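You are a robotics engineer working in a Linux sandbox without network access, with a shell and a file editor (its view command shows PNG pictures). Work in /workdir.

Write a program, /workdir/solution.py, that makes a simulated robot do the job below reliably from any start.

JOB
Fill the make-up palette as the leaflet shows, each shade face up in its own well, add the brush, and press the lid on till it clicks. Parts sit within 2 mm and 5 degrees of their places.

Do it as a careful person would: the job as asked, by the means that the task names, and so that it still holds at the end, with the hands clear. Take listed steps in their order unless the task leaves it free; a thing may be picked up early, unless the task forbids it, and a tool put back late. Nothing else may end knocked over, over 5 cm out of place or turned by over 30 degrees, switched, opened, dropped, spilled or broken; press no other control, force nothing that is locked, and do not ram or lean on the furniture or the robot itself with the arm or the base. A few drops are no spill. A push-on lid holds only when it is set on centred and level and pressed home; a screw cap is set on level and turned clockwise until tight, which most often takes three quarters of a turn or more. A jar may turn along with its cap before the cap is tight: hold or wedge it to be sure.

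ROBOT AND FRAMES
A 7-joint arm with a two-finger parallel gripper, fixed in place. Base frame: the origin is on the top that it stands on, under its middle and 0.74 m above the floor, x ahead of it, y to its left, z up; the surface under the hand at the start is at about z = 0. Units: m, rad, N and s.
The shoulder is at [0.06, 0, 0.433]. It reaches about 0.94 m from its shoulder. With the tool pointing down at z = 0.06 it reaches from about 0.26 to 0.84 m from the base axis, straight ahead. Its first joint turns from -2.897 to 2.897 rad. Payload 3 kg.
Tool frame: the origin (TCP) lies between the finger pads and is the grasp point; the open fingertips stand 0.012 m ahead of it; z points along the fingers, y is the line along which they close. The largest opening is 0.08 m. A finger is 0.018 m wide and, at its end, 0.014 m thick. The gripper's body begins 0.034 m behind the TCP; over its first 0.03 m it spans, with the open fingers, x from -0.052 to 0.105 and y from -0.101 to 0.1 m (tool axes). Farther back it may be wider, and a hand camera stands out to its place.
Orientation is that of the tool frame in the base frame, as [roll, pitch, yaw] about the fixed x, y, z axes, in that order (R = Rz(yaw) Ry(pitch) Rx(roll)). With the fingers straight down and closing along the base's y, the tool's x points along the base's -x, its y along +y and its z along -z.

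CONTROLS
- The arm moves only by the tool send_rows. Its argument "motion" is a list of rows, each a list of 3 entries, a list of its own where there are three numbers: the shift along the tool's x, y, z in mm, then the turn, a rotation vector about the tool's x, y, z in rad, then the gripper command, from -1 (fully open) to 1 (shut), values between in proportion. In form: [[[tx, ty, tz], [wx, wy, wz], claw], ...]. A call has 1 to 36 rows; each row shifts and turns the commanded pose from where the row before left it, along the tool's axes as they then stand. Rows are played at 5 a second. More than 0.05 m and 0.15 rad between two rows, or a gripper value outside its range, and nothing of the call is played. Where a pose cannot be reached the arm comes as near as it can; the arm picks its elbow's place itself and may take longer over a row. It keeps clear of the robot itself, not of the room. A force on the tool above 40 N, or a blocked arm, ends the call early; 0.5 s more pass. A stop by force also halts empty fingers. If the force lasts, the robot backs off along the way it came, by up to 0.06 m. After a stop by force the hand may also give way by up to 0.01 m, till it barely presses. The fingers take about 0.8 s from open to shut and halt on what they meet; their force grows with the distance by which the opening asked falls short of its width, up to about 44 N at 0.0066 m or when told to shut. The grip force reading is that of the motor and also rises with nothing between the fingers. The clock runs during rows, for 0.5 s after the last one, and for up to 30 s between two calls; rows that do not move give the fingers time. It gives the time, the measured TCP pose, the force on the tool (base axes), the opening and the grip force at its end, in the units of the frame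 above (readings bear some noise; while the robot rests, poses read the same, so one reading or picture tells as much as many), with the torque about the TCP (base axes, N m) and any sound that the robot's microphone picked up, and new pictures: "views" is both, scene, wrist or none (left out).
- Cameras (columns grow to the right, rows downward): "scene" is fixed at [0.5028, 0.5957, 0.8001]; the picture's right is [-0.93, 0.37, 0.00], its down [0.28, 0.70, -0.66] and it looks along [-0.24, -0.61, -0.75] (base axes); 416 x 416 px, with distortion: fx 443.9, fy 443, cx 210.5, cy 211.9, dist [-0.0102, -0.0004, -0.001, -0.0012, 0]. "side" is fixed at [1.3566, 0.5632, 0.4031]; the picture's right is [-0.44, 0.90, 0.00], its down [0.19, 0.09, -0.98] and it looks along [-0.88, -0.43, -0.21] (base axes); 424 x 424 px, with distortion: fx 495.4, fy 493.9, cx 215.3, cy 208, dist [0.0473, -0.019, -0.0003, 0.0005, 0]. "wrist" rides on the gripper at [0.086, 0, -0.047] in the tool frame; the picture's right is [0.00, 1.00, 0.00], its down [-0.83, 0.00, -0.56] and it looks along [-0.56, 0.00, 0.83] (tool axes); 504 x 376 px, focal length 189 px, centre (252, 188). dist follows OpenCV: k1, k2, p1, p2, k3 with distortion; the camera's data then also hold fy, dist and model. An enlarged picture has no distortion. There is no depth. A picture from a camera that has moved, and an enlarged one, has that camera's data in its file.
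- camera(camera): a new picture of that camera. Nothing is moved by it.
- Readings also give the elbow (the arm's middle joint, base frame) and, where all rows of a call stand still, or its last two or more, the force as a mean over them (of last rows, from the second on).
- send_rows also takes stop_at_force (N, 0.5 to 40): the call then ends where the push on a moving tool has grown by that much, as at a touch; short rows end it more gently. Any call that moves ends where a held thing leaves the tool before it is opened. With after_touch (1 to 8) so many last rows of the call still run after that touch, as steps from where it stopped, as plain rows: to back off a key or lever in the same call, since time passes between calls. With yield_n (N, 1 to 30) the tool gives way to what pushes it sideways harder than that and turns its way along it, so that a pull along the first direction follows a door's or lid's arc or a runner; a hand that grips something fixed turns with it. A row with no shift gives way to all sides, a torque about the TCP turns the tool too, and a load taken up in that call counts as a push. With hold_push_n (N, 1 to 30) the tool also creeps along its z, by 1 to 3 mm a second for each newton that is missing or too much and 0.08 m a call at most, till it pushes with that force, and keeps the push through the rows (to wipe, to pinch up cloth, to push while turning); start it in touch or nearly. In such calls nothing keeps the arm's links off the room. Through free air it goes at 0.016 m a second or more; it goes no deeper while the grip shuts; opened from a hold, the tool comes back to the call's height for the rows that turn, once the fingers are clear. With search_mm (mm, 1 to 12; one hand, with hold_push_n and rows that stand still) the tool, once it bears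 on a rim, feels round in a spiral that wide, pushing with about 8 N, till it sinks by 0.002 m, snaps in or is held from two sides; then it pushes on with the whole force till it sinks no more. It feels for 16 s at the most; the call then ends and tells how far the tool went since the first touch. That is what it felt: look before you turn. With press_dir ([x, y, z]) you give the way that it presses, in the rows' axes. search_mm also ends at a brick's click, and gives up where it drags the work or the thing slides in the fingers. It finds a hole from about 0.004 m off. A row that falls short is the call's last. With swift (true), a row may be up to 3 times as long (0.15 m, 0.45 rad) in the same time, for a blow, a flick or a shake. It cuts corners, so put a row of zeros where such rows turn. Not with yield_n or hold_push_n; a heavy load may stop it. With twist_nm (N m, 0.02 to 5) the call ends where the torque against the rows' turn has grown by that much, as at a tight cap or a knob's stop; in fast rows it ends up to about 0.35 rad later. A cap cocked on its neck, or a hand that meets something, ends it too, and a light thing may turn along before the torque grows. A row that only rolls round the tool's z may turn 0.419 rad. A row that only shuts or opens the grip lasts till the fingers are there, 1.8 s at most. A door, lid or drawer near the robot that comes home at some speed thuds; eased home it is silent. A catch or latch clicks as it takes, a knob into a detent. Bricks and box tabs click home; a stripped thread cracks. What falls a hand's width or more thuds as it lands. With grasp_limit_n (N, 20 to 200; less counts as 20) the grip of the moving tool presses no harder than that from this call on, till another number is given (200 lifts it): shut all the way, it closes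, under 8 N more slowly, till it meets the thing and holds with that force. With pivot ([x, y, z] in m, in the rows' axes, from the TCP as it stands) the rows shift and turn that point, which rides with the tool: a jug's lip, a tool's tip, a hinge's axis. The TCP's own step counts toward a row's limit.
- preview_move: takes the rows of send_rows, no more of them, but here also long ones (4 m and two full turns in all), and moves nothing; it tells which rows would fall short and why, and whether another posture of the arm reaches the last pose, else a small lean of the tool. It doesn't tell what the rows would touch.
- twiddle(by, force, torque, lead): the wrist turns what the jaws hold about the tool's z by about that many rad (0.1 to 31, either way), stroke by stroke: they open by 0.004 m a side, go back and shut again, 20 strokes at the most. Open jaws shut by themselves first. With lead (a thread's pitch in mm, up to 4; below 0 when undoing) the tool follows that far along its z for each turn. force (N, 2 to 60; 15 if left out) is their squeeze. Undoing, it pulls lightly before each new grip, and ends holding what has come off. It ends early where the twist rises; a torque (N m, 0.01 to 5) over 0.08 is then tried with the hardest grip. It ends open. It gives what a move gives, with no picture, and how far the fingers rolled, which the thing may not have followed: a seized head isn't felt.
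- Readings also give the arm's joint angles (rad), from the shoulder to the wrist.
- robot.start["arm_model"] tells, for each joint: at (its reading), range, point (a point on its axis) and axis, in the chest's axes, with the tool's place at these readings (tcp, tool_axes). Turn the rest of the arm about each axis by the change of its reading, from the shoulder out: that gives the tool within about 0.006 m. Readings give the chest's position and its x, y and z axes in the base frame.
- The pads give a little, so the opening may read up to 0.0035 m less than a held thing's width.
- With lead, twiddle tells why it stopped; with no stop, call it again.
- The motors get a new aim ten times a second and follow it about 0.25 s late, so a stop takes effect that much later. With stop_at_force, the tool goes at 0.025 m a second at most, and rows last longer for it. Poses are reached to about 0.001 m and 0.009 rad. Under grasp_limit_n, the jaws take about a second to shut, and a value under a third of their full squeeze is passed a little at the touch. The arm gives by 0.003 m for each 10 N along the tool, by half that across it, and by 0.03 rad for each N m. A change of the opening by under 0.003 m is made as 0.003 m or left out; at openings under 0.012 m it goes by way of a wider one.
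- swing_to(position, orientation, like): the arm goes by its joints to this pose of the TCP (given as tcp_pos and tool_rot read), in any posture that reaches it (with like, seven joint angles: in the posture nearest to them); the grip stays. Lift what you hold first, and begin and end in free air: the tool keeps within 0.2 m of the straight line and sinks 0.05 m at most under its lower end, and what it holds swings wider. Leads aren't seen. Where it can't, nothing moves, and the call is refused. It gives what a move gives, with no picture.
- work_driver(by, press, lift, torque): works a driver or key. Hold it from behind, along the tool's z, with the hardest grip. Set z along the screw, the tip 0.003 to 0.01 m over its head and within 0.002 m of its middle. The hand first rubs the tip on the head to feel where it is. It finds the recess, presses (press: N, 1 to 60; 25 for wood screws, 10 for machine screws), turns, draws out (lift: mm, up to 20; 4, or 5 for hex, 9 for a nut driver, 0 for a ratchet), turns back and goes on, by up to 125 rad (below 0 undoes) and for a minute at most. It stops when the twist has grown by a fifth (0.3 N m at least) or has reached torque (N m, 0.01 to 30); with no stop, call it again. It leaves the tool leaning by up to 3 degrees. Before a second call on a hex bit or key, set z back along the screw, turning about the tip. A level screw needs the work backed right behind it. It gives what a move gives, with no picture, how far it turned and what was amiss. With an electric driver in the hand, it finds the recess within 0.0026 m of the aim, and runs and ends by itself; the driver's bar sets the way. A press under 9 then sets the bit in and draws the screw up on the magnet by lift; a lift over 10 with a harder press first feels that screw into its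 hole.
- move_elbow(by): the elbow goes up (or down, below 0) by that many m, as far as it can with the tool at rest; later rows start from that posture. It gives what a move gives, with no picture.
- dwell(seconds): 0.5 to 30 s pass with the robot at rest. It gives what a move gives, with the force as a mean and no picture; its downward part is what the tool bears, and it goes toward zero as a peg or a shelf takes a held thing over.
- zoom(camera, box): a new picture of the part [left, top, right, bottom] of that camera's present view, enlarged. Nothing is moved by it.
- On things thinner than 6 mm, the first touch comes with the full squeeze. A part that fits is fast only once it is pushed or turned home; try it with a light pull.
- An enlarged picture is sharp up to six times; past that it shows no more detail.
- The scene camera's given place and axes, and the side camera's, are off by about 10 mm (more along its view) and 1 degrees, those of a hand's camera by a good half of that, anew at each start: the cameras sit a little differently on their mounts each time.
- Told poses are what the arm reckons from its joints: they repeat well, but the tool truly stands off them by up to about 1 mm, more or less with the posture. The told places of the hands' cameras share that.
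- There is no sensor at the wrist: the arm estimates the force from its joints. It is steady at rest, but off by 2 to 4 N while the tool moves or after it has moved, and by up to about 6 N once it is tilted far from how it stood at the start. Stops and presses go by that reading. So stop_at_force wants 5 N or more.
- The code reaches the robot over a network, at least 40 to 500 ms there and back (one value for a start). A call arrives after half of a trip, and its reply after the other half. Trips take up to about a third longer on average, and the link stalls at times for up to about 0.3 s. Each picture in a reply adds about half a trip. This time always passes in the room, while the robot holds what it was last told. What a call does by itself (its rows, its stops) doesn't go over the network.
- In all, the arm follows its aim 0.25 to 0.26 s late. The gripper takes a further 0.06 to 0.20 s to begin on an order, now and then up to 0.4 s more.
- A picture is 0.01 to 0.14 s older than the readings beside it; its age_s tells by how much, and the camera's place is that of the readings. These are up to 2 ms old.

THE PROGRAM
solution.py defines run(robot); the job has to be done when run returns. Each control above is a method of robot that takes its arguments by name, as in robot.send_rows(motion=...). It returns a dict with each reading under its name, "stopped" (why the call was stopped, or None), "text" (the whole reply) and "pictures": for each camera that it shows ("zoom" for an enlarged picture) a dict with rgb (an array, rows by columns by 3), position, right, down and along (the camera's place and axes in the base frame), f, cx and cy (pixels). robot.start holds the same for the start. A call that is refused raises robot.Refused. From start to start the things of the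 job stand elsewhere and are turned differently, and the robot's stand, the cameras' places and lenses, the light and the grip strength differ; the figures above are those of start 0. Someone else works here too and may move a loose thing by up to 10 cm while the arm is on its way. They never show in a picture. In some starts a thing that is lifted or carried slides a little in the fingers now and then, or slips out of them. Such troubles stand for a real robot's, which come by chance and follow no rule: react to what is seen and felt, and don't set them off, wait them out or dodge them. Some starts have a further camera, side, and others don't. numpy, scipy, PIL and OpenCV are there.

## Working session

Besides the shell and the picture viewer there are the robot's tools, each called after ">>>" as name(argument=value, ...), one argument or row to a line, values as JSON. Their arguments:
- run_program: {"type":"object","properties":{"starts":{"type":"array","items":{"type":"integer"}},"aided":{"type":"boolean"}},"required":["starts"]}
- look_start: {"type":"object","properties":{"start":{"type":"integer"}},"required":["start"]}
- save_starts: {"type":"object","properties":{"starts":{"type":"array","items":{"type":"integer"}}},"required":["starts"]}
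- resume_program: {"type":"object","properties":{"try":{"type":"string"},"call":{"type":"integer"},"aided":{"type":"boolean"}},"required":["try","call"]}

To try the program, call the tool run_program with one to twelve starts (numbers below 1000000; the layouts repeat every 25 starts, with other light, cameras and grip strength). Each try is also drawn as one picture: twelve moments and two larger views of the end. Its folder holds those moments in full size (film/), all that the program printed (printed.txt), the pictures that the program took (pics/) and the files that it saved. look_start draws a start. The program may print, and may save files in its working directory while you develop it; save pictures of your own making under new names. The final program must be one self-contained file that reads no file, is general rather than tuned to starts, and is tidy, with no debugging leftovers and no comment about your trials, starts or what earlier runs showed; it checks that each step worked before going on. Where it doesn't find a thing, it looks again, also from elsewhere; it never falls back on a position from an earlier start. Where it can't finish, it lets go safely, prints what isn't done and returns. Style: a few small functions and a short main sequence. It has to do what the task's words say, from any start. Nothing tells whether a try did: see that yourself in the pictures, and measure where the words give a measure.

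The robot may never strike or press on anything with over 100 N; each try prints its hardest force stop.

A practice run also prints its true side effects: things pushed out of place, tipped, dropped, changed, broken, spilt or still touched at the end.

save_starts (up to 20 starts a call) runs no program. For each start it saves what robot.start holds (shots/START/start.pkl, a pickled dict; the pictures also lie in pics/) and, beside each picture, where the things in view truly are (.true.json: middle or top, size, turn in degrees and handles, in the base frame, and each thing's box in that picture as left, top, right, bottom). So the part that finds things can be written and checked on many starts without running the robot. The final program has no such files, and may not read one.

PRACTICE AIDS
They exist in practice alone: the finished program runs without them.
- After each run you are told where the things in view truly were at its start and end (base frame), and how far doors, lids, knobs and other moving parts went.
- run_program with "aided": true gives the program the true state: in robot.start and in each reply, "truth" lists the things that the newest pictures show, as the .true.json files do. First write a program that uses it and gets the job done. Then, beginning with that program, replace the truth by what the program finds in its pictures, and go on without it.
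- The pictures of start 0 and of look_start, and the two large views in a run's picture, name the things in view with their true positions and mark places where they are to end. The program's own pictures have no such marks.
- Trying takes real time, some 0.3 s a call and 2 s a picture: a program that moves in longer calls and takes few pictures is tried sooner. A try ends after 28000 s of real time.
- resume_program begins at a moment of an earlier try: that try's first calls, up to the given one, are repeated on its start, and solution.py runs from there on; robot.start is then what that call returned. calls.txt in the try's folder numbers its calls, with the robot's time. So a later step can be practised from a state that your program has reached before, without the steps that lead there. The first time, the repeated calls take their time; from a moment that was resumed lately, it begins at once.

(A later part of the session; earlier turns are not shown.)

```bash
cd /workdir; cat src/d_room.py src/e_case.py
```

```text
# ---------------------------------------------------------------- moving clear of things

FIXTURES = [
    box((-2, 2), (-2, 2), (-1, 0)),
    box(BOARD[:2], BOARD[2:], (0, BOARD_TOP)),
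    box(CASE[:2], CASE[2:], (0, CASE_TOP)),
    box((-0.0705, 0.0705), (-0.0815, 0.0815), (0, 0.026)),
    box((-0.1245, 0.1245), (-0.045, 0.045), (0, 0.026)),
    box((-0.039, -0.031), (0.126, 0.153), (0, 0.026)),
    box((0.031, 0.039), (0.126, 0.153), (0, 0.026)),
]
LEAFLET = Pose(np.array([0, 0.226, 0]), turn([0.95, 0, 0])) * box((-0.3, 0.26), (0, 0.335), (-0.1, 0))
CLUTTER = [box((-1, -0.435), (-0.16, 0.1), (0, 0.03)), box((-1, -0.48), (-0.16, 0.1), (0, 0.07))]
ROBOT = [box((-0.2, 0.153), (-0.132, 0.132), (0.065, 0.1)), Pose(np.array([0.06, 0, 0.35])) * disc(0.1, 0.25),
         disc(0.12, 0.065)]

# The hand's body, its camera and its flange, with a margin.
HAND_BODY = np.vstack([
    block((-0.021, 0.021), (-0.103, 0.103), (-0.0325, -0.0325), 0.015),
    block((-0.033, 0.033), (-0.103, 0.103), (-0.1, -0.055), 0.024),
    block((-0.0535, -0.04), (-0.02, 0.02), (-0.098, -0.056), 0.021),
    block((0.04, 0.1065), (-0.02, 0.02), (-0.07, -0.036), 0.021),
    *[ring(0.053, z, 16)[0] for z in (-0.11, -0.15, -0.2)],
])


def backed(tool, distance):
    return tool.moved(-distance * tool.R[:, 2])


def raised(tool, height):
    return tool.moved(height * UP)


def fingers(opening, margin=0.0):
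    """The pads and the links behind them, in the tool frame."""
    return [box((-wide - margin, wide + margin), (side * (opening / 2 - margin), side * (opening / 2 + thick + margin)),
                (back, front + margin))
            for side in (-1, 1) for wide, thick, back, front in ((0.009, 0.014, -0.006, FINGERTIP),
                                                                 (0.011, 0.026, -0.034, -0.006))]


def points_of(solids, gap):
    points = []
    for solid in solids:
        grid = block(*np.c_[-solid.half, solid.half], gap)
        if solid.round:
            grid[:, :2] /= np.maximum(np.hypot(*grid.T[:2]) / solid.half[0], 1)[:, None]
        points.append(solid.pose(grid))
    return np.vstack(points)


@cache
def hand_points(opening):
    return np.vstack([points_of(fingers(opening), 0.008), HAND_BODY])


class Room:
    """The arm, the parts that are known and what else stands in the way."""

    def __init__(self, robot):
        self.arm, self.parts, self.case_colour = Arm(robot), [], None
        self.held = None  # the part in the hand, with its pose in the tool frame
        self.failed = []  # tool poses that did not work
        self.case_shift = Pose(np.zeros(3))  # the case has some play between its guides

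    def named(self, name):
        return next((part for part in self.parts if part.name == name), None)

    def solids(self, without=None):
        return [*FIXTURES, LEAFLET, *CLUTTER, *[self.arm.base * solid for solid in ROBOT],
                *[solid for part in self.parts if part is not without for solid in part.solids]]

    def screens(self):
        """The fixed things that may hide a part."""
        return [Pose(-0.003 * UP) * FIXTURES[1], LEAFLET, *[self.arm.base * solid for solid in ROBOT]]

    def wrist(self, tool):
        """About where the arm's last bend lies."""
        along = tool.R[:, 2]
        top = tool.p - 0.207 * along
        toward_elbow = (self.arm.base(SHOULDER) - top) / 2 + 0.25 * UP
        return top + 0.088 * unit(toward_elbow - toward_elbow @ along * along)

    def strain(self, tool):
        """How awkward a pose is for the arm, from 0 to infinite."""
        shoulder, wrist = self.arm.base(SHOULDER), self.wrist(tool)
        outward = tool.p - 0.207 * tool.R[:, 2] - shoulder
        near, far = np.hypot(*outward[:2]), np.linalg.norm(wrist - shoulder)
        twist = abs(wrap(heading(tool.R[:, 1]) - heading(outward) - 0.75 * np.pi))
        if near < 0.185 or not 0.17 < far < 0.71 or twist > 2.7 or wrist[2] < 0.12:
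            return np.inf
        excess = np.maximum([0.27 - near, 0.205 - near, 0.245 - far, far - 0.66, twist - 1.8, twist], 0)
        return excess @ [4, 30, 15, 6, 0.3, 0.01]

    def clearance(self, tool, points, solids, enough=-np.inf):
        """How far these points of the tool and the wrist stay from the solids, up to 0.02 m."""
        points, least = tool(points), LEAFLET.distance(self.wrist(tool)) - 0.1
        for solid in solids:
            if least > enough and np.abs(tool.p - solid.pose.p).max() < 0.2 + 2 * solid.half.max():
                least = min(least, solid.distance(points).min())
        return min(least, 0.02)

    def moving_points(self):
        """Points of the hand and of what it holds, in the tool frame."""
        held = [points_of(self.held.solids, 0.015)] if self.held else []
        return np.vstack([hand_points(self.arm.opening), *held])

    def clear_route(self, goal, onward):
        """The poses of a low way to goal that the arm can take and go on from, or None."""
        points, solids = self.moving_points(), self.solids()
        start, end = (self.clearance(pose, points, solids) for pose in (self.arm.pose, goal))
        for height in (0.08, 0.11, 0.17, 0.24, 0.32) if end > 0.001 else ():
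            route = self.arm.route(goal, height)
            if all(self.clearance(pose, points, solids) > min(start, end, 0.018) - 0.003 for pose in route):
                return route if self.arm.can_follow([*route, *onward]) else None
        return None

    def travel(self, goals, onward=()):
        """Goes to the first of the goals that the arm can reach; tells whether there was one."""
        for goal in goals[:12]:
            route = self.clear_route(goal, onward)
            log('   visit', goal.p, 'ok' if route else 'no')
            if route:
                stopped = self.arm.follow(route)
                log('      q', np.array(self.arm.reply["joint angles"]))
                if stopped:
                    raise Trouble(f"the arm was stopped on its way ({stopped})")
                return True
        return False

    def untwist(self):
        """Takes the hand to free air and brings the arm back to its upright posture."""
        bearing, _, _, yaw, *_ = to_polar(self.arm.base.inverse * self.arm.pose)
        if self.travel([self.arm.base * from_polar([bearing, 0.34, z, yaw, 0, 0]) for z in (0.22, 0.3)]):
            self.arm.untwist()

    def visit(self, goals, onward=()):
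        """Travels to one of the goals, from an upright posture if need be."""
        if self.arm.twisted and not self.held:
            self.untwist()
        if self.travel(goals, onward):
            return True
        if self.arm.twisted:
            self.untwist()
            return self.travel(goals, onward)
        return False

    def withdraw(self):
        """Draws the hand up and back by the way that is clearest."""
        start, points, solids, ways = self.arm.pose, self.moving_points(), self.solids(), []
        for rise in (0.025, 0.008, 0.055, 0.0):
            lifted = start.moved(rise * UP)
            ways.append([*straight(start, lifted, 0.007), *straight(lifted, backed(lifted, 0.055 - rise), 0.012)])
        self.arm.follow(min(ways, key=lambda way: round(sum(
            max(0.002 - self.clearance(pose, points, solids), 0) for pose in way[1:]), 3)))

    def picture(self, at, span):
        """A picture of about that height round a point, knowing what the hand and the robot hide."""
        arm = self.arm
        zoom = arm.lens["rgb"].shape[0] / arm.lens["f"] * np.linalg.norm(at - arm.pose(arm.mount.p)) / span
        picture = arm.picture(at, np.clip(zoom, 1, 6))
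        picture.in_the_way = [arm.pose * solid for solid in fingers(arm.opening, 0.002)] + self.screens()
        return picture

    def look(self, at, distance, span, cost):
        """A picture of a point from where cost, a function of the direction to the camera, is least."""
        arm, views = self.arm, []
        points, solids, around = hand_points(arm.opening), self.solids(), at + ring(0.02, count=12)[0]
        screens = [*self.screens(), Pose(-0.003 * UP) * FIXTURES[2]]
        for yaw, pitch in product(np.radians(range(0, 360, 20)), (-0.4, -0.2, 0.0, 0.3, 0.55)):
            axes = tool_axes(yaw, pitch)
            tool = Pose(at - axes @ arm.mount(distance * UP), axes)
            eye = tool(arm.mount.p)
            price = 3 * self.strain(tool) + cost(unit(eye - at)) + 0.06 * np.linalg.norm(turn_between(arm.pose.R, axes))
            if price < np.inf and self.clearance(tool, points, solids) > 0.015:
                hidden = np.any([solid.hides(around, eye) for solid in screens], axis=0).mean()
                views.append((price + 3 * hidden, tool))
        if not self.visit([tool for _, tool in sorted(views, key=lambda view: view[0])]):
            raise Trouble("the camera could not be brought to a view")
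        return self.picture(at, span)


def from_overhead(direction):
    return angle(direction, UP)


# ---------------------------------------------------------------- finding the case

def case_outline(filled=()):
    """The rims of the empty wells and the faces in the filled ones, about the middle of the case's top."""
    face_up = PAN.seat + PAN.half[2] - CASE_TOP
    pieces = []
    for name, (x, y) in PLAN.items():
        if name not in filled:
            points, out = frame(*SLOT) if name == "brush" else square(SQUARE_WELL, 0) if name in BLUSHERS else ring(WELL_RADIUS, 0, 36)
            pieces.append((points + [x, y, 0], -out))
        elif name != "brush":
            points, out = square(0.02225, face_up) if name in BLUSHERS else ring(0.0142, face_up, 36)
            pieces.append((points + [x, y, 0], out))
    return fixed_outline(*pieces)


def log_colour(picture, points):
    """The logarithms of red / green, blue / green and green at these points."""
    red, green, blue = np.log(np.median(picture.colours(picture.project(points)), axis=0) + 8)
    return np.array([red - green, blue - green, green])


def calibrate(arm, pictures):
    """Fits the case's pose and the camera's mount to pictures of the wells from several sides.

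    Gives the colour of the case, or None if too few of the pictures show it."""
    outline, top = case_outline(), Pose(CASE_TOP * UP)
    points, views, colours = outline(None)[0][::5], [], []
    guesses = [Pose(top(lift * UP), axes) for lift in np.arange(-0.024, 0.025, 0.004)
               for axes in lying((0,), (), range(-5, 6))]
    for picture in pictures:
        _, rough = best_matches([picture], outline, guesses, 0.04, 0.0015)[0]
        case, support = fit([picture], outline, rough, [0.01] * 3 + [0.03] * 3, (0.003, 0.003, 0.002, 0.001, 0.001))
        log('view', _, support, case.p)
        if support > 0.6:
            told = arm.base.inverse * picture.camera * arm.mount_error.inverse
            views.append((picture, told, picture.project(case(points))))
            colours.append(log_colour(picture, case(frame(0.11, 0.066)[0])))
    if len(views) < 3:
        return None

    def corrected(x):
        return Pose(np.array([x[0], x[1], 0]), turn(x[2] * UP)) * arm.base, Pose(x[3:6], turn(x[6:9]))

    def misses(x):
        base, error = corrected(x)
        out = [picture.project(top(points), (base * told * error).moved(own[:3], own[3:])) - pixels
               for (picture, told, pixels), own in zip(views, x[9:].reshape(-1, 6))]
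        return np.r_[np.ravel(out) / 0.3, x / spread]

    spread = np.r_[[0.1] * 3, [0.01] * 3, [0.015] * 3, ([0.0004] * 3 + [0.001] * 3) * len(views)]
    arm.base, arm.mount_error = corrected(least_squares(misses, 0 * spread, x_scale=1e-3).x)
    log('calib', arm.mount_error.p * 1e3)
    return np.mean(colours, axis=0)


def find_case(room):
    """Finds the case, makes its frame the arm's frame and calibrates the hand's camera on it."""
    arm, middle = room.arm, CASE_TOP * UP
    arm.go(arm.pose.moved(0.04 * UP))
    for bearing in (0.0, 0.8, -0.8, 1.5, -1.5):
        arm.base = Pose(np.zeros(3))
        arm.follow(arm.route(from_polar([bearing, 0.36, 0.36, 0, 0, 0.4]), 0.34))
        guesses = [Pose(turn(bearing * UP) @ [0.35, 0, CASE_TOP], axes) for axes in lying((0,), (), range(0, 360, 3))]
        score, case = best_matches([arm.picture()], case_outline(), guesses, 0.45, 0.003)[0]
        log('spot', score, case.p, heading(case.R[:, 0]))
        if score < 0.3:
            continue
        arm.base = case.moved(-middle).inverse
        outward = heading(-arm.base(SHOULDER))
        sides = [turn((outward + yaw) * UP) @ unit(np.array([0.5, 0, 1])) for yaw in (-1.7, -0.6, 0.6, 1.7)]
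        pictures = [room.look(middle, 0.27, 0.3, lambda direction: 3 * angle(direction, side)) for side in sides]
        room.case_colour = calibrate(arm, pictures)
        if room.case_colour is not None:
            return
    raise Trouble("the case was not found")
```

```bash
cd /workdir; cat src/f_find.py src/g_plan.py
```

```text
# ---------------------------------------------------------------- finding the parts

WORK_AREA = box((-0.46, 0.46), (-0.26, 0.215), (-1, 1))
SURVEY = [np.array([x, y, BOARD_TOP]) for k, x in enumerate(np.linspace(0.34, -0.34, 5))
          for y in (0.115, -0.095)[::(-1) ** k]]
SIDES = (UP, unit(UP - 0.7 * AHEAD), unit(UP + 0.7 * AHEAD), unit(UP + 0.7 * LEFT))
WELL_FLOOR = Pose(-0.005 * UP) * FIXTURES[2]
CLOSING_IN = np.array([3, 3, 2, 1, 0.7])  # the reaches of a fit, in steps


def ground(at):
    """The height of the table, the board or the case under a point."""
    return max(solid.reach(UP) for solid in FIXTURES[:3] if solid.distance(at * [1, 1, 0]) <= 0)


def supports(room):
    """What a part may rest on."""
    return [*FIXTURES[:2], WELL_FLOOR, *FIXTURES[3:], *[solid for part in room.parts for solid in part.solids]]


def rests(room, kind, pose):
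    """Whether a part in this pose would neither float nor be sunk in something."""
    points = points_of(Part(kind, pose).solids, 0.008)
    return -0.0035 < min(solid.distance(points).min() for solid in supports(room)) < 0.008


def visible_end(picture, pose):
    """1 if the camera looks straight at a part's face, -1 if at its bottom."""
    return unit(pose.inverse(picture.camera.p))[2]


def turned_over(pose):
    return Pose(pose.p, pose.R @ turn(np.pi * AHEAD))


def shade(room, kind, picture, pose):
    """The name that fits the colour of a part's end that is in view, or None. Bare metal passes as white."""
    end = np.sign(visible_end(picture, pose)) * kind.half[2]
    if kind is BRUSH:
        patch = block((0.02, 0.032), (-0.004, 0.004), (0.004, 0.004), 0.002)
    else:
        patch = np.vstack([ring(kind.half[1] * share, end, 12)[0] for share in (0.25, 0.5, 0.7)])
    patch = pose(patch)[picture.shows(pose(patch))]
    if not len(patch):
        return None
    colour = log_colour(picture, patch) - room.case_colour
    shades = {"white": PAN.shades["white"], **kind.shades}
    name = min(shades, key=lambda name: np.linalg.norm(colour[:2] - shades[name]))
    around = log_colour(picture, pose(ring(1.35 * kind.half[1], end)[0])) - room.case_colour
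    log('   shade', name, colour.astype(float), float(colour[2] - around[2]))
    if np.linalg.norm(colour[:2] - shades[name]) > 0.3:
        return None
    return "black" if name == "white" and colour[2] < min(around[2] - 0.45, -0.7) else name


def shows_bottom(picture, pose):
    """Whether the end of a round pan that is seen at a slant has the chamfer of a bottom."""
    ends = sorted([pose, turned_over(pose)], key=lambda pose: visible_end(picture, pose))
    bottom, face = (fit([picture], PAN.outline, end, [0.002] * 3 + [0.1] * 3, 0.0007 * CLOSING_IN)[1] for end in ends)
    log('   bottom?', bottom, face, visible_end(picture, pose))
    return bottom > max(face + 0.08, 0.7)


def settled(kind, pose):
    """The pose without a turn that means nothing, and flat on its ground if it nearly is so."""
    axes = pose.R
    if kind is PAN:
        axes = turn(heading(axes[:, 2]) * UP) @ turn(pose.tilt * LEFT)
    if kind is BRUSH:
        side = unit(np.cross(UP, axes[:, 0]))
        axes = np.c_[axes[:, 0], side, np.cross(axes[:, 0], side)]
    normal = np.sign(axes[2, 2]) * UP
    flat = turn(tipping(axes[:, 2], normal)) @ axes
    height = ground(pose.p) + kind.rise(flat)
    if angle(axes[:, 2], normal) * kind.span < 0.003 and abs(pose.p[2] - height) < 0.002:
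        return Pose(np.array([*pose.p[:2], height]), flat)
    return Pose(pose.p, axes)


def best_fit(room, kind, pictures, at, reach):
    """The pose that fits the pictures best, of all the ways in which a part may lie near a point."""
    pictures = [kind.shown_in(picture) for picture in pictures]
    pixel, step = pictures[0].project(at), max(kind.span / 130, 0.001)
    levels = {round(solid.reach(UP), 3) for solid in [*supports(room), FIXTURES[2]]
              if solid.distance(np.array([*at[:2], solid.pose.p[2]])) < kind.span / 2}
    guesses = [Pose(pictures[0].on_plane(pixel, z + kind.rise(axes)), axes) for axes in kind.lies for z in levels]
    fits = [fit(pictures, kind.outline, pose, [0.004] * 3 + [0.15] * 3, step * CLOSING_IN)
            for _, pose in best_matches(pictures, kind.outline, guesses, reach, step, count=8)]
    return max([(pose, support * rests(room, kind, pose)) for pose, support in fits], key=lambda found: found[1])


def slanting(pose, slant, others):
    """The cost of a view: it should be at this slant to a part's ends and away from the other views."""
    taken = [unit(picture.camera.p - pose.p) for picture in others]
    return lambda direction: (2 * abs(np.arccos(abs(direction @ pose.R[:, 2])) - slant)
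                              + sum(max(0.9 - angle(direction, other), 0) for other in taken))


def identify(room, kind, pictures, pose):
    """The part that the pictures show in this pose, or turned over, or None."""
    squarest = max(pictures, key=lambda picture: abs(visible_end(picture, pose)))
    name = shade(room, kind, squarest, pose)
    if kind in (LID, BRUSH):
        return Part(kind, settled(kind, pose), name) if name in kind.shades else None
    if visible_end(squarest, pose) < 0:
        pose = turned_over(pose)
    if kind is PAN:
        slanted = min((picture for picture in pictures if visible_end(picture, pose) > 0),
                      key=lambda picture: abs(visible_end(picture, pose) - 0.6))
        name = None if shows_bottom(slanted, pose) else name
    if name in kind.shades:
        return Part(kind, settled(kind, pose), name)
    return Part(kind, settled(kind, turned_over(pose)))


def inspect(room, kind, at, reach):
    """Looks closely at a point, from more sides where one is not enough. Gives the part there, or None."""
    distance, span = 0.125 + 0.5 * kind.span, kind.span + 2 * reach
    pictures = [room.look(at, distance, span, lambda direction: abs(from_overhead(direction) - 0.45))]
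    pose, support = best_fit(room, kind, pictures, at, reach)
    log('  inspect', list(kind.shades)[0], at, '->', pose.p, np.degrees(pose.tilt), support)
    if kind is PAN and support > 0.8 and settled(kind, pose).tilt == 0:
        name = shade(room, kind, pictures[0], pose)
        if name not in (None, "white", "black"):
            return Part(kind, settled(kind, pose), name)
    if support < 0.6:
        pose = Pose(np.array([*at[:2], ground(at) + kind.rise(np.eye(3))]))
    slant = 0.9 if kind is PAN else 0.5
    pictures.append(room.look(pose.p, distance, span, slanting(pose, slant, pictures)))
    pose, support = best_fit(room, kind, pictures, at, reach)
    log('     2nd', pose.p, np.degrees(pose.tilt), support)
    if support < 0.42:
        return None
    if kind is PAN and (support < 0.7 or not 0.4 < abs(visible_end(pictures[1], pose)) < 0.75):
        pictures.insert(0, room.look(pose.p, distance, 0.055, slanting(pose, slant, pictures)))
        pose, support = best_fit(room, kind, pictures, pose.p, 0.008)
        log('     3rd', pose.p, np.degrees(pose.tilt), support)
    return identify(room, kind, pictures, pose) if support > 0.42 else None


def find_at(room, kind, at, reach=0.025):
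    """Notes and gives the part that lies at a point, if there is one and the camera can get there."""
    with suppress(Trouble):
        part = inspect(room, kind, at, reach)
        if part:
            room.parts = [other for other in room.parts if not part.name or other.name != part.name] + [part]
            log('FOUND', part.name, part.pose.p, np.degrees(part.pose.tilt), np.degrees(heading(part.pose.R[:, 0])))
        return part


def likely_spots(room, kind, picture, at):
    """The points near at where a picture may show a part of that kind, each with its score."""
    picture = copy(kind.shown_in(picture))
    picture.in_the_way = [*picture.in_the_way, *[solid for part in room.parts for solid in part.solids]]
    lies = lying((0, 50, 90), range(0, 360, 30)) if kind is PAN else kind.lies
    height = BOARD_TOP + kind.rise(np.eye(3)) - (0.006 if kind is PAN else 0)
    step = max(kind.span / 130, 0.0012)
    scores, pose_at = match(picture, kind.outline, [Pose(np.array([*at[:2], height]), axes) for axes in lies], 0.15, step)
    best = scores.max(0)
    peaks = np.argwhere((best == maximum_filter(best, int(0.7 * kind.span / step))) & (best > 0.3))
    spots = [(best[row, column], pose_at(0, row, column).p) for row, column in peaks]
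    return [(score - 0.4 * (ground(spot) > BOARD_TOP), spot) for score, spot in spots if WORK_AREA.distance(spot) < 0]


def missing(room, kind):
    return len(kind.shades) - sum(part.kind is kind for part in room.parts)


def search(room, centres, side=UP, patience=5):
    """Takes wide pictures of these points from that side and inspects what may be a missing part."""
    views = []
    for at in centres:
        with suppress(Trouble):
            views.append((room.look(at, 0.33, 0.31, lambda direction: angle(direction, side)), at))
    for kind in (kind for kind in KINDS if missing(room, kind) > 0):
        spots = [spot for picture, at in views for spot in likely_spots(room, kind, picture, at)]
        tried, misses = [], 0
        for score, spot in sorted(spots, key=lambda spot: -spot[0]):
            if missing(room, kind) <= 0 or misses >= patience:
                break
            known = [solid.distance(spot) - 0.012 for part in room.parts for solid in part.solids]
            if min(known + [np.linalg.norm(spot - other) - 0.02 for other in tried], default=1) > 0:
                log(' spot', score, spot)
                tried.append(spot)
                misses += not find_at(room, kind, spot)


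def search_around(room, kind, at):
    """Looks for a part that was last seen at a point."""
    for side in SIDES[:2]:
        if missing(room, kind) > 0:
            search(room, [np.array([*at[:2], BOARD_TOP])], side, patience=3)


def search_everywhere(room):
    """Surveys the work place, from one side after another while a part is missing."""
    for count, side in enumerate(SIDES):
        if any(missing(room, kind) > 0 for kind in KINDS):
            search(room, SURVEY, side, patience=5 + 4 * count)


# ---------------------------------------------------------------- choosing how to grip
# A hold is the pose of a part in the tool frame.

PAD = box((-0.009, 0.009), (-1, 1), (-0.006, FINGERTIP))
RELEASE = 0.005  # how much wider than a part the fingers open to leave it in its well


def cheapest(*options):
    return min(options, key=lambda option: option[0])


def free_height(kind, hold):
    """How far the fingertips stay above the bottom of the part that they hold."""
    side = kind.width(hold) / 2 + 0.014
    return hold.inverse(block((-0.009, 0.009), (-side, side), (FINGERTIP, FINGERTIP)))[:, 2].min() + kind.half[2]


def slant(hold):
    """The angle between the fingers and the way into the well."""
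    return angle(hold.R[:, 2], -UP)


def fits_in(kind, hold):
    """Whether a part can go into its place in this hold."""
    square_on = kind.width(hold) < 2.2 * kind.half[1] and abs(hold.p[0]) < 0.018
    return square_on and slant(hold) < 0.55 and free_height(kind, hold) > 0.0018


def side_holds(kind):
    """The holds in which the pads cover enough of a part's sides, each with a cost."""
    height = np.linspace(-1, 1, 49)[:, None] * kind.half[2] * UP
    pitches = np.radians(range(-180, 180, 5) if kind in (PAN, BLUSHER) else range(-20, 45, 10))
    for (degrees, shift), pitch, aside, depth in product(kind.grips, pitches, (0, -0.004, 0.004, -0.007, 0.007),
                                                         (-0.001, 0.0, 0.001, 0.002, 0.003, 0.0045, 0.006, 0.008)):
        axes = tool_axes(np.radians(degrees), pitch).T
        hold = Pose(np.array([aside, 0, FINGERTIP - depth]) - axes @ (shift * AHEAD), axes)
        cover = 2 * kind.half[2] * np.mean(PAD.distance(hold(height + shift * AHEAD)) < 0)
        flat_sides = kind in (BLUSHER, BRUSH) and degrees % 90 == 0
        well_inside = abs(aside) < 0.005 and depth > 0.005 * np.sin(pitch) ** 4 - 0.0011
        if cover >= kind.bite and (flat_sides or well_inside):
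            cost = 120 * max(kind.bite + 0.0015 - cover, 0) + 10 * abs(shift) + 10 * abs(aside)
            if fits_in(kind, hold):
                yield cost + 0.3 * slant(hold) + 150 * max(0.005 - free_height(kind, hold), 0), hold
            else:
                yield cost + 1 + 30 * (0.008 - depth) + 20 * (kind.width(hold) - 2 * kind.half[1]), hold


@cache
def grips(kind):
    """All ways to take a part, the cheapest first: cost, opening, and the hold before and after closing."""
    found = [(cost + extra, min(kind.width(hold) + spare, 0.08), hold, hold)
             for cost, hold in side_holds(kind) for spare, extra in ((0.014, 0.0), (0.007, 0.15))]
    if kind is PAN:  # On its edge and with no room for a finger at its side, it is taken flat between the pads.
        for side in (-1, 1):
            hold = Pose(0.016 * UP, turn(side * np.pi / 2 * AHEAD))
            found.append((3.0, 0.026, hold, hold))
    if kind is BRUSH:  # With no room for the hand across it, it is taken askew and swings round as the jaws shut.
        for yaw, skew, shift, pitch in product((0, np.pi), np.linspace(-1.1, 1.1, 12), np.linspace(-0.04, 0.032, 7), (0, 0.25)):
            centre = (0.009 + 0.005 * pitch) * UP - 0.012 * pitch * AHEAD
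            askew, hold = (Pose(centre, tool_axes(yaw + a, pitch).T) * Pose(-shift * AHEAD) for a in (skew, 0))
            opening = (0.02 + (0.018 + 0.012 * pitch) * abs(np.sin(skew))) / np.cos(skew)
            found.append((2 + 0.5 * abs(skew) + 5 * abs(shift) + pitch, min(round(opening, 3), 0.08), askew, hold))
    return sorted(found, key=lambda grip: grip[0])


def best_tool(room, targets, hold, opening, solids, limit=np.inf, approach=backed):
    """The cheapest pose of the tool, with its cost, that has a part in this hold at one of the targets."""
    options, best, points, back = [], (limit, None), hand_points(opening), hold.inverse
    for cost, target in targets:
        tool = target * back
        if tool.R[2, 2] < -0.55 and abs(tool.R[2, 1]) < 0.5:
            again = sum(np.linalg.norm(other.p - tool.p) < 0.01 and np.trace(other.R.T @ tool.R) > 2.85
                        for other in room.failed)
            options.append((cost + room.strain(tool) + 0.2 * angle(tool.R[:, 2], -UP) + abs(tool.R[2, 1]) + 2 * again, tool))
    for cost, tool in sorted(options, key=lambda option: option[0]):
        if cost >= best[0]:
            break
        gap = room.clearance(tool, points, solids, 0.0008)
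        above = gap > 0.0008 and min(room.clearance(approach(tool, d), points, solids) for d in (0.025, 0.055))
        if above > 0.002:
            best = cheapest(best, (cost + 100 * max(0.004 - gap, 0) + 100 * max(0.006 - above, 0), tool))
    return best if best[1] else (np.inf, None)


@cache
def symmetries(kind):
    return [turn(np.radians(degrees) * UP) for degrees in kind.turns]


def alike(kind, pose):
    """The poses that a part cannot be told from, as targets."""
    return [(0.0, Pose(pose.p, pose.R @ axes)) for axes in symmetries(kind)]


def way_in(room, part, hold):
    """Cost and pose of the tool that holds a part as deep in its place as the fingers allow."""
    kind, goal = part.kind, part.goal
    if part.name is None or not fits_in(kind, hold):
        return np.inf, None
    lowest = max(CASE_TOP + 0.0015 - free_height(kind, hold) + kind.half[2], kind.seat)
    targets = [(100 * lift, pose) for lift in ((0.0, 0.003) if kind is BRUSH else (0.0,))
               for _, pose in alike(kind, goal.moved((lowest + lift - kind.seat) * UP))]
    return best_tool(room, targets, hold, kind.width(hold) + RELEASE, room.solids(part), approach=raised)


def free_spots(room, part):
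    """A few points on the board, well within reach, with much room around them."""
    spots = block((-0.32, 0.32), (-0.09, 0.17), (0.024, 0.024), 0.02)
    space = np.min([solid.distance(spots) for solid in room.solids(part)[2:]], axis=0)
    radius = np.linalg.norm((spots - room.arm.base(SHOULDER))[:, :2], axis=1)
    merit, chosen = np.minimum(space, 0.04 + part.kind.span) - 0.5 * np.maximum(np.abs(radius - 0.46) - 0.08, 0), []
    for _ in range(3):
        chosen.append(spots[merit.argmax()])
        merit[np.linalg.norm(spots - chosen[-1], axis=1) < 0.06] = -1
    return chosen


def landing_cost(kind, tilt):
    """How far from done a part is that is let go on the board at this tilt."""
    if tilt < (0.9 if kind is PAN else 0.4):
        return 1 + 0.6 * tilt
    if kind in (PAN, BLUSHER) and abs(tilt - np.pi / 2) < 0.28:
        return 2.5 + abs(tilt - np.pi / 2)
    return 5.0 if tilt > 3 else np.inf


def way_down(room, part, hold, spots, limit=np.inf):
    """Cost and pose of the tool that sets a part on the board, so that it will lie nearer to face up."""
    kind, targets = part.kind, []
    for pitch in np.radians((-28, -25, -20, -10, 0, 10, 20, 30, 40, 45, 50, 55)):
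        lying_so = Pose(np.zeros(3), tool_axes(0, pitch) @ hold.R)
        cost, height = landing_cost(kind, lying_so.tilt), BOARD_TOP + kind.rise(lying_so.R)
        if cost < limit:
            targets += [(cost, Pose(np.array([*spot[:2], height]), yaw @ lying_so.R))
                        for yaw in symmetries(PAN)[::3] for spot in spots]
    return best_tool(room, targets, hold, kind.width(hold) + 0.012, room.solids(part), limit, raised)


def plan_grip(room, part):
    """The tool's pose, the opening and the hold with which a part is best taken."""
    kind, solids, spots, best = part.kind, room.solids(), free_spots(room, part), (np.inf, None)
    for cost, opening, before, hold in grips(kind):
        if cost + (not fits_in(kind, hold)) >= best[0]:
            continue
        taking, tool = best_tool(room, alike(kind, part.pose), before, opening, solids, best[0] - cost)
        if tool and before is not hold:
            swept = [pose(block((-0.056, 0.056), (0, 0), (0, 0), 0.008)) for pose in straight(before, hold, 0.01)]
            tool = room.clearance(tool, np.vstack(swept), room.solids(part)) > 0.005 and tool
        if tool:
            onward = way_in(room, part, hold)[0]
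            if onward == np.inf:
                onward = fits_in(kind, hold) + way_down(room, part, hold, spots, best[0] - cost - taking)[0]
            best = cheapest(best, (cost + taking + onward, (tool, opening, hold)))
    if best[1] is None:
        raise Trouble("no grip is free")
    log('  plan', part.name, 'cost', best[0], 'slant', np.degrees(slant(best[1][2])), 'hold', best[1][2].p * 1e3,
        'lean', np.degrees(angle(best[1][0].R[:, 2], -UP)), 'open', best[1][1], 'free', free_height(kind, best[1][2]) * 1e3)
    return best[1]
```

```bash
cd /workdir; cat src/h_steps.py src/z_main.py
```

```text
# ---------------------------------------------------------------- taking and placing

TOUCH = 7  # N


def forget(room, part):
    room.parts = [other for other in room.parts if other is not part]


def look_again(room, part):
    """Finds a part anew that is not where or as it was thought to be."""
    forget(room, part)
    find_at(room, part.kind, part.pose.p)
    search_around(room, part.kind, part.pose.p)


def seen_from_hand(room, part):
    """The pose of a part as it looks from where the hand is, or None if it is not there as known."""
    kind = part.kind
    picture, step = room.picture(part.pose.p, kind.span + 0.03), max(kind.span / 200, 0.0007)
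    _, rough = best_matches([kind.shown_in(picture)], kind.outline, [part.pose], 0.012, step)[0]
    spread = [0.003, 0.003, 1e-6, 1e-6, 1e-6, 1e-6 if kind is PAN else 0.05]
    pose, support = fit([kind.shown_in(picture)], kind.outline, rough, spread, step * CLOSING_IN)
    log('   pregrasp', (pose.p - part.pose.p) * 1e3, turn_between(part.pose.R, pose.R), support)
    return pose if support > 0.3 and np.linalg.norm(pose.p - part.pose.p) < 0.005 else None


def take(room, part):
    """Grips a part and lifts it clear."""
    arm, kind = room.arm, part.kind
    tool, opening, hold = plan_grip(room, part)
    arm.set_jaws(opening)
    if not room.visit([backed(tool, 0.055)], onward=[tool]):
        room.failed.append(tool)
        raise Trouble("the grip was out of reach")
    pose = seen_from_hand(room, part)
    if not pose:
        look_again(room, part)
        raise Trouble("it was no longer where it had been seen")
    tool = pose * (part.pose.inverse * tool)
    arm.go(backed(tool, 0.015), 0.01, stop_at_force=12) or arm.go(tool, 0.004, stop_at_force=TOUCH)
    log('   at grip', arm.pose.inverse(tool.p) * 1e3, turn_between(arm.pose.R, tool.R), np.array(arm.reply["contact_force"]))
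    if np.linalg.norm(arm.pose.p - tool.p) > 0.002:
        room.failed.append(tool)
        arm.go(backed(arm.pose, 0.055))
        look_again(room, part)
        raise Trouble("the hand met something on its way down")
    hold = Pose(arm.pose.inverse(tool(hold.p)) * [1, 0, 1], hold.R)
    arm.set_jaws(0.0, grasp_limit_n=200 if kind is LID else 28)
    log('   shut', arm.opening, arm.reply["gripper_force"], kind.width(hold), np.array(arm.reply["contact_force"]), arm.pose.inverse(tool.p) * 1e3)
    forget(room, part)
    room.held = Part(kind, hold, part.name)
    if not -0.006 < arm.opening - kind.width(hold) < 0.002:
        room.failed.append(tool)
        let_go(room, opening)
        look_again(room, part)
        raise Trouble("the fingers did not close on it as they should")
    room.withdraw()


def let_go(room, opening):
    """Opens the fingers and draws the hand back."""
    room.arm.set_jaws(min(opening, 0.08))
    log('   opened', room.arm.opening, np.array(room.arm.reply["contact_force"]))
    room.held = None
    room.withdraw()


def still_held(room):
    return room.arm.opening > room.held.kind.width(room.held.pose) - 0.007


def look_in_hand(room, picture):
    """Measures how the held part sits in the fingers now."""
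    held, kind = room.held, room.held.kind
    if not still_held(room):
        raise Trouble("it slipped out of the fingers")
    picture, step = picture.seen_from(room.arm.pose), max(kind.span / 200, 0.0006)
    guesses = [held.pose.moved(sag * UP, tip * LEFT) for sag in (-0.002, 0.0, 0.003, 0.006) for tip in np.linspace(-0.6, 0.6, 13)]
    slipped = [pose for _, pose in best_matches([kind.shown_in(picture)], kind.outline, guesses, 0.012, step, count=3)]
    fits = [fit([kind.shown_in(picture)], kind.outline, pose, [0.002] * 3 + [0.05] * 3, step * CLOSING_IN)
            for pose in (held.pose, *slipped)]
    pose, support = max([(fits[0][0], fits[0][1] + 0.08), *fits[1:]], key=lambda found: found[1])
    log('   in hand', (pose.p - held.pose.p) * 1e3, np.degrees(tipping(held.pose.R[:, 2], pose.R[:, 2])), support, [round(f[1], 2) for f in fits])
    if support < 0.35:
        return
    if kind is PAN:
        pose = Pose(pose.p, turn(tipping(held.pose.R[:, 2], pose.R[:, 2]) * LEFT) @ held.pose.R)
        if held.name == "white" and 0.3 < visible_end(picture, pose) < 0.8 and shows_bottom(picture, pose):
            pose, held.name = turned_over(pose), None
    held.pose = pose


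def seen_case(room, picture):
    """The small shift by which the case appears to stand off its place."""
    picture, top = copy(picture), Pose(CASE_TOP * UP)
    held = [room.arm.pose * room.held.solids[0]] if room.held else []
    picture.in_the_way = [*picture.in_the_way, *held, *[Pose(-0.001 * UP) * part.solids[0] for part in room.parts]]
    outline = case_outline([part.name for part in room.parts if part.placed])
    pose, support = fit([picture], outline, room.case_shift * top, [0.002] * 3 + [1e-6, 1e-6, 0.01], 0.0008 * CLOSING_IN)
    log('   wells', (pose.p - top.p) * 1e3, turn_between(top.R, pose.R), support)
    return (pose * top.inverse).moved((CASE_TOP - pose.p[2]) * UP) if support > 0.45 else room.case_shift


def hover(room, plan, height):
    """Brings the held part to that height over where plan would have it; gives the tool's pose there."""
    for _ in range(4):
        _, tool = plan()
        if tool and room.visit([raised(tool, height)], onward=[tool]):
            return tool
        room.failed += [tool] if tool else []
    raise Trouble("there was no way to its place")


def set_down(room):
    """Sets the held part on a free spot of the board and looks how it has come to lie."""
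    arm, held = room.arm, room.held
    look_in_hand(room, room.picture(arm.pose(held.pose.p), held.kind.span + 0.03))
    tool = hover(room, lambda: way_down(room, held, held.pose, free_spots(room, held)), 0.03)
    arm.go(raised(tool, 0.006), 0.008, stop_at_force=12) or arm.go(raised(tool, -0.0007), 0.002, stop_at_force=TOUCH)
    log('   down', (arm.pose.p - tool.p) * 1e3, np.degrees((tool * held.pose).tilt), np.array(arm.reply["contact_force"]))
    left = Part(held.kind, arm.pose * held.pose)
    let_go(room, held.kind.width(held.pose) + 0.012)
    look_again(room, left)


def aim(room):
    """Holds the part over its place, looks at both and gives the tool's pose that sets it in."""
    arm, held = room.arm, room.held
    for _ in range(3):
        tool = hover(room, lambda: way_in(room, held, held.pose), 0.03)
        target = tool * held.pose
        picture = room.picture((arm.pose(held.pose.p) + target.p) / 2, held.kind.span + 0.05)
        room.case_shift = seen_case(room, picture)
        look_in_hand(room, picture)
        aimed = target * held.pose.inverse
        if held.name and np.linalg.norm(aimed.p - tool.p) < 0.003 and angle(aimed.R[:, 2], tool.R[:, 2]) < 0.05:
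            return room.case_shift * aimed.moved(max(tool.p[2] - aimed.p[2], 0) * UP)
    raise Trouble("it does not keep still in the fingers")


def lower(room, tool):
    """Lowers the held part into its place, feeling for the way in if it lands on the rim."""
    arm, held = room.arm, room.held
    depth = CASE_TOP - (tool(held.pose.p)[2] - held.kind.rise(np.eye(3)))
    (arm.go(raised(tool, depth + 0.011), 0.008, stop_at_force=12) or arm.go(raised(tool, depth + 0.003), 0.004, stop_at_force=12)
     or arm.go(tool, 0.0015, stop_at_force=TOUCH))
    log('   in', (arm.pose.p - tool.p) * 1e3, np.array(arm.reply["contact_force"]), 'depth', depth * 1e3)
    if 0.5 * depth < arm.pose.p[2] - tool.p[2] < depth + 0.002:
        arm.press_down(9, search_mm=4)
        log('   searched', (arm.pose.p - tool.p) * 1e3, arm.reply["text"][:300])
    if arm.pose.p[2] - tool.p[2] > 0.5 * depth or not still_held(room):
        room.withdraw()
        raise Trouble("it did not go into its place")


def is_seated(room, part):
    """Whether a part's pose is that of its place, face up."""
    goal = room.case_shift * part.goal
    off = np.abs(part.pose.p - goal.p)
    askew = min(np.linalg.norm(turn_between(goal.R, pose.R)) for _, pose in alike(part.kind, part.pose))
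    if part.kind is BRUSH:
        askew = angle(goal.R[:, 0], part.pose.R[:, 0])
    if part.kind is PAN:
        askew = part.pose.tilt
    log('   seated', part.name, (part.pose.p - goal.p) * 1e3, np.degrees(askew))
    return bool(part.name) and np.hypot(*off[:2]) < 0.002 and off[2] < 0.002 and askew * part.kind.span < 0.0026


def confirm(room, part, picture):
    """Checks in a picture, and from closer by if that leaves doubt, that a part sits in its place."""
    kind, picture = part.kind, copy(picture)
    forget(room, part)
    picture.in_the_way = [*picture.in_the_way, Pose(-0.0005 * UP) * FIXTURES[2]]
    part.pose, support = fit([kind.shown_in(picture)], kind.outline, room.case_shift * part.goal,
                             [0.001] * 3 + [0.03] * 3, max(kind.span / 200, 0.0008) * CLOSING_IN)
    log('   confirm', support)
    if support > 0.5 and shade(room, kind, picture, part.pose) == part.name and is_seated(room, part):
        room.parts.append(part)
    else:
        look_again(room, Part(kind, part.goal))
    found = room.named(part.name)
    if not (found and is_seated(room, found)):
        raise Trouble("it does not sit in its place")
    found.pose, found.placed = found.goal, True


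def press_home(room):
    """Presses on the held lid, harder if need be, till it clicks."""
    for force in (12, 22, 32):
        room.arm.press_down(force)
        log('   pressed', force, room.arm.pose.p * 1e3, np.array(room.arm.reply["contact_force"]), room.arm.heard)
        if any(sound in room.arm.heard for sound in ("snap", "click")):
            return
    room.withdraw()
    raise Trouble("it did not click")


def put_in(room):
    """Sets the held part into its place, lets go and checks how it sits."""
    held, tool = room.held, aim(room)
    room.arm.heard = ""
    lower(room, tool)
    if held.kind is LID:
        press_home(room)
    let_go(room, held.kind.width(held.pose) + RELEASE)
    confirm(room, held, room.picture(held.goal.p, held.kind.span + 0.02))


# ---------------------------------------------------------------- the job

def locate(room, name):
    """The part of that name or, while there is none, one of its kind that lies with its face hidden."""
    kind = next(kind for kind in KINDS if name in kind.shades)
    for _ in range(2):
        part = room.named(name) or next((part for part in room.parts if part.kind is kind and not part.name), None)
        if part:
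            return part
        search_everywhere(room)
    raise Trouble("it was not found")


def is_done(room, name):
    return bool(room.named(name) and room.named(name).placed)


def recover(room, failures):
    """Looks for a part that has left the fingers; sets down one that has failed to go in twice."""
    held = room.held
    if held and not still_held(room):
        lost = room.arm.pose(held.pose.p)
        let_go(room, 0.03)
        search_around(room, held.kind, lost)
    elif held and failures % 2 == 0:
        set_down(room)


def place(room, name):
    """Brings one part into its place, with a new grip where the first one will not do."""
    failures = 0
    for _ in range(16):
        log('==', name, room.held and room.held.name); TAG[0] = name
        try:
            if not room.held:
                take(room, locate(room, name))
            if room.held.name == name and way_in(room, room.held, room.held.pose)[1]:
                put_in(room)
                return
            set_down(room)
        except Trouble as why:
            print(f"{name}: {why}")
            log('TROUBLE', name, why)
            failures += 1
            with suppress(Trouble):
                recover(room, failures)
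        if is_done(room, name):
            return
    raise Trouble(f"the {name} could not be placed")


def check_palette(room):
    """Looks over the filled palette and puts right what no longer sits in its well."""
    picture = room.look(CASE_TOP * UP, 0.22, 0.27, lambda direction: abs(from_overhead(direction) - 0.3))
    room.case_shift = seen_case(room, picture)
    for name in PLAN:
        try:
            confirm(room, room.named(name), picture)
        except Trouble:
            place(room, name)


def clear_hands(room):
    """Leaves what is still held on what lies below it and takes the hand away."""
    if room.held:
        room.arm.go(raised(room.arm.pose, -0.3), 0.005, stop_at_force=TOUCH)
        let_go(room, room.arm.opening + 0.012)
    room.arm.go(raised(room.arm.pose, 0.08))


def run(robot):
    room = Room(robot)
    try:
        find_case(room)
        TAG[0] = 'search'
        search_everywhere(room)
        for name in PLAN:
            place(room, name)
        TAG[0] = 'check'
        check_palette(room)
        place(room, "lid")
    except Trouble as why:
        print(f"Stopped, because {why}.")
    clear_hands(room)
    left = [name for name in (*PLAN, "lid") if not is_done(room, name)]
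    print(f"Not done: {', '.join(left)}." if left else "The palette is filled and its lid has clicked on.")
```

```bash
cd /workdir; ls runs | tail -8; cat tmp/off.py; cat tmp/pm.py; cat tmp/tab.py | head -30
```

```text
012_start69
012_start71
012_start84
013_start8
014_start8
015_start8
016_start1
016_start9
import sys,glob,pickle,time,importlib.util,os
import numpy as np
from PIL import Image, ImageDraw
src=''.join(open(f).read() for f in sorted(glob.glob('/workdir/src/[a-y]_*.py')))
exec(compile(src,'sol','exec'),globals())
def log(*a): print(*[np.round(v, 4).tolist() if isinstance(v, (np.ndarray, float,np.floating)) else v for v in a])
def load(d,i):
    if not os.path.isdir(d): d=sorted(glob.glob(f'/workdir/runs/{d}'))[-1]
    r=pickle.load(open(f'{d}/p{i:03d}.pkl','rb')); p=Picture(r,Pose(*r['cam'])); p.r=r; p.base=Pose(*r['base']); p.tool=Pose(*r['tool']); p.tag=r['tag']; return p
def draw(p,items,scale=1,crop=None):
    im=Image.fromarray(p.rgb).resize((int(504*scale),int(376*scale)),Image.BICUBIC); D=ImageDraw.Draw(im)
    for it in items:
        outline,pose,col=it[:3]
        pts=outline(pose.inverse(p.camera.p))[0]
        for u,v in (p.project(pose(pts))+.5)*scale: D.ellipse([u-.7,v-.7,u+.7,v+.7],fill=col)
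        if len(it)>3: D.text(tuple((p.project(pose.p)+.5)*scale+[8,8]),it[3],fill=col)
    return im if crop is None else im.crop([int(c*scale) for c in crop])
def sheet(ims,cols,out='/workdir/tmp/m.png'):
    w=max(i.width for i in ims);h=max(i.height for i in ims)
    W=Image.new('RGB',(w*cols,h*((len(ims)+cols-1)//cols)))
    for k,i in enumerate(ims): W.paste(i,(w*(k%cols),h*(k//cols)))
    W.save(out)
def dataset(pat='009*'):
    for d in sorted(glob.glob(f'/workdir/runs/{pat}')):
        T=pickle.load(open(d+'/truth.pkl','rb')); n=len(glob.glob(d+'/p[0-9]*.pkl'))
        yield d.split('/')[-1],T,[load(d,i) for i in range(1,n+1)]
def tpose(p,t): return p.base*Pose(np.array(t['centre']),turn(np.radians(t['yaw'])*UP))
def rectimg(p,pose,z,hx,hy,res):
    x,y=np.meshgrid(np.arange(-hx,hx,res),np.arange(hy,-hy,-res))
    uv=p.project(pose(np.dstack([x,y,0*x+z]))).astype(np.float32)
    return Image.fromarray(cv2.remap(p.rgb,uv,None,cv2.INTER_CUBIC))
import json
def truth0(start):
    T={}
    for f in glob.glob(f'/workdir/shots/{start%25}/pics/*.true.json'):
        for t in json.load(open(f))['things']: T[t['name']]=t
    return T

def recal(run,ids=(2,3,4,5,6,7,8),verbose=False):
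    """returns all pictures of an old run with a fresh calibration"""
    outline=case_outline(); pts=outline(None)[0][::4]
    d=sorted(glob.glob(f'/workdir/runs/{run}'))[-1]; n=len(glob.glob(d+'/p[0-9]*.pkl'))
    P=[load(d,i) for i in range(1,n+1)]
    last=P[5]; M=Pose(*last.r['mount']); V=[]; B=last.base
    for p in P:
        p.camera=B*p.base.inverse*p.camera*Pose(*p.r['mount']).inverse*M; p.tool=B*p.base.inverse*p.tool; p.base=B
    for i in ids:
        p=P[i-1]; t=Pose(CASE_TOP*UP)
        if p.shows(t(pts)).mean()<0.45: continue
        s,q=best_matches([p],outline,[t.moved(z*UP) for z in (0,0.003,0.006)],0.012,0.0015)[0]
        pose,sup=fit([p],outline,q,[0.01]*3+[0.1]*3,(0.003,0.003,0.002,0.001,0.001))
        if sup>0.8:
            ok=p.shows(pose(pts)); V.append((p,ok,p.project(pose(pts[ok]))))
    def res(x):
        case=Pose(np.array([x[0],x[1],CASE_TOP]),turn(x[2]*UP)); e=Pose(x[3:6],turn(x[6:9]))
        o=[(p.project(case(pts[ok]),(p.camera*e).moved(w[:3],w[3:]))-px).ravel()/.3 for (p,ok,px),w in zip(V,x[9:].reshape(-1,6))]
        return np.r_[np.concatenate(o),x[6:9]/.004,x[9:]/np.tile([.0004]*3+[.001]*3,len(V))]
    x=least_squares(res,np.zeros(9+6*len(V)),x_scale=1e-3).x
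    F=Pose(np.array([x[0],x[1],0]),turn(x[2]*UP)).inverse; e=Pose(x[3:6],turn(x[6:9]))
    if verbose: print(run,len(V),(x[:9]*1e3).round(1))
    for p in P:
        p.camera=F*p.camera*e; p.tool=F*p.tool; p.base=F*p.base; p.mount=M*e
    return P
def recald():
    for run,(T,L) in pickle.load(open('/workdir/tmp/recal.pkl','rb')).items():
        P=[]
        for k,(rgb,f,c,cam,base,tag,tool) in enumerate(L):
            p=Picture(dict(rgb=rgb,f=f,cx=c[0]+.5,cy=c[1]+.5),Pose(*cam)); p.base=Pose(*base); p.tag=tag; p.tool=Pose(*tool); p.id=k+1; P.append(p)
        yield run,T,P
import sys,pickle,glob
from PIL import Image, ImageDraw
# pm.py out cols scale dir:ids ...
out,cols,scale=sys.argv[1],int(sys.argv[2]),float(sys.argv[3])
ims=[]
for a in sys.argv[4:]:
    d,ids=a.split(':'); d=sorted(glob.glob(f'/workdir/runs/{d}'))[-1]
    for r in ids.split(','):
        r=[int(v) for v in r.split('-')]
        for i in range(r[0],r[-1]+1):
            try: p=pickle.load(open(f'{d}/p{i:03d}.pkl','rb'))
            except FileNotFoundError: continue
            im=Image.fromarray(p['rgb']); im=im.resize((int(im.width*scale),int(im.height*scale)),Image.LANCZOS)
            ImageDraw.Draw(im).text((2,2),f"{d.split('/')[-1]} {i} {p['tag']}",fill='yellow'); ims.append(im)
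w,h=ims[0].size
W=Image.new('RGB',(w*cols,h*((len(ims)+cols-1)//cols)))
for k,i in enumerate(ims): W.paste(i,(w*(k%cols),h*(k//cols)))
W.save(out)
import json,glob,numpy as np
def truth(i):
    T={}
    for f in glob.glob(f'/workdir/shots/{i}/pics/*.true.json'):
        for t in json.load(open(f))['things']: T[t['name']]=t
    return T
def frame(T):
    b=T['empty palette case']; a=np.radians(b['yaw'])
    R=np.array([[np.cos(a),np.sin(a)],[-np.sin(a),np.cos(a)]])
    c=np.array(b['centre'][:2])+R.T@[0,0.04]
    return b,R,c
if __name__=='__main__':
  for i in range(25):
    T=truth(i)
    b,R,c=frame(T)
    rb=R@-c
    print(i,'case',b['centre'],b['yaw'],'robot in board',rb.round(2),len(T))
    s=''
    for n in ['clear palette lid','palette leaflet','small eyeshadow brush','berry blusher pan','peach blusher pan']:
        if n not in T: s+=' MISSING '+n; continue
        t=T[n];p=R@(np.array(t['centre'][:2])-c)
        s+=f" {n.split()[-1][:4]}({p[0]*1e3:.0f},{p[1]*1e3:.0f},{t['centre'][2]*1e3:.0f},y{(t['yaw']-b['yaw']+180)%360-180:.0f},t{t['tilt']},r{np.hypot(*t['centre'][:2]):.2f})"
    print('   ',s)
    s=''
    for n,t in T.items():
        if 'eyeshadow pan' in n and (t['tilt']>2 or np.hypot(*t['centre'][:2])<0.27 or np.hypot(*t['centre'][:2])>.76): 
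            p=R@(np.array(t['centre'][:2])-c)
            s+=f" {n.split()[0]}({p[0]*1e3:.0f},{p[1]*1e3:.0f},{t['centre'][2]*1e3:.0f}) r{np.hypot(*t['centre'][:2]):.2f} t{t['tilt']};"
    print('   ',s)
```

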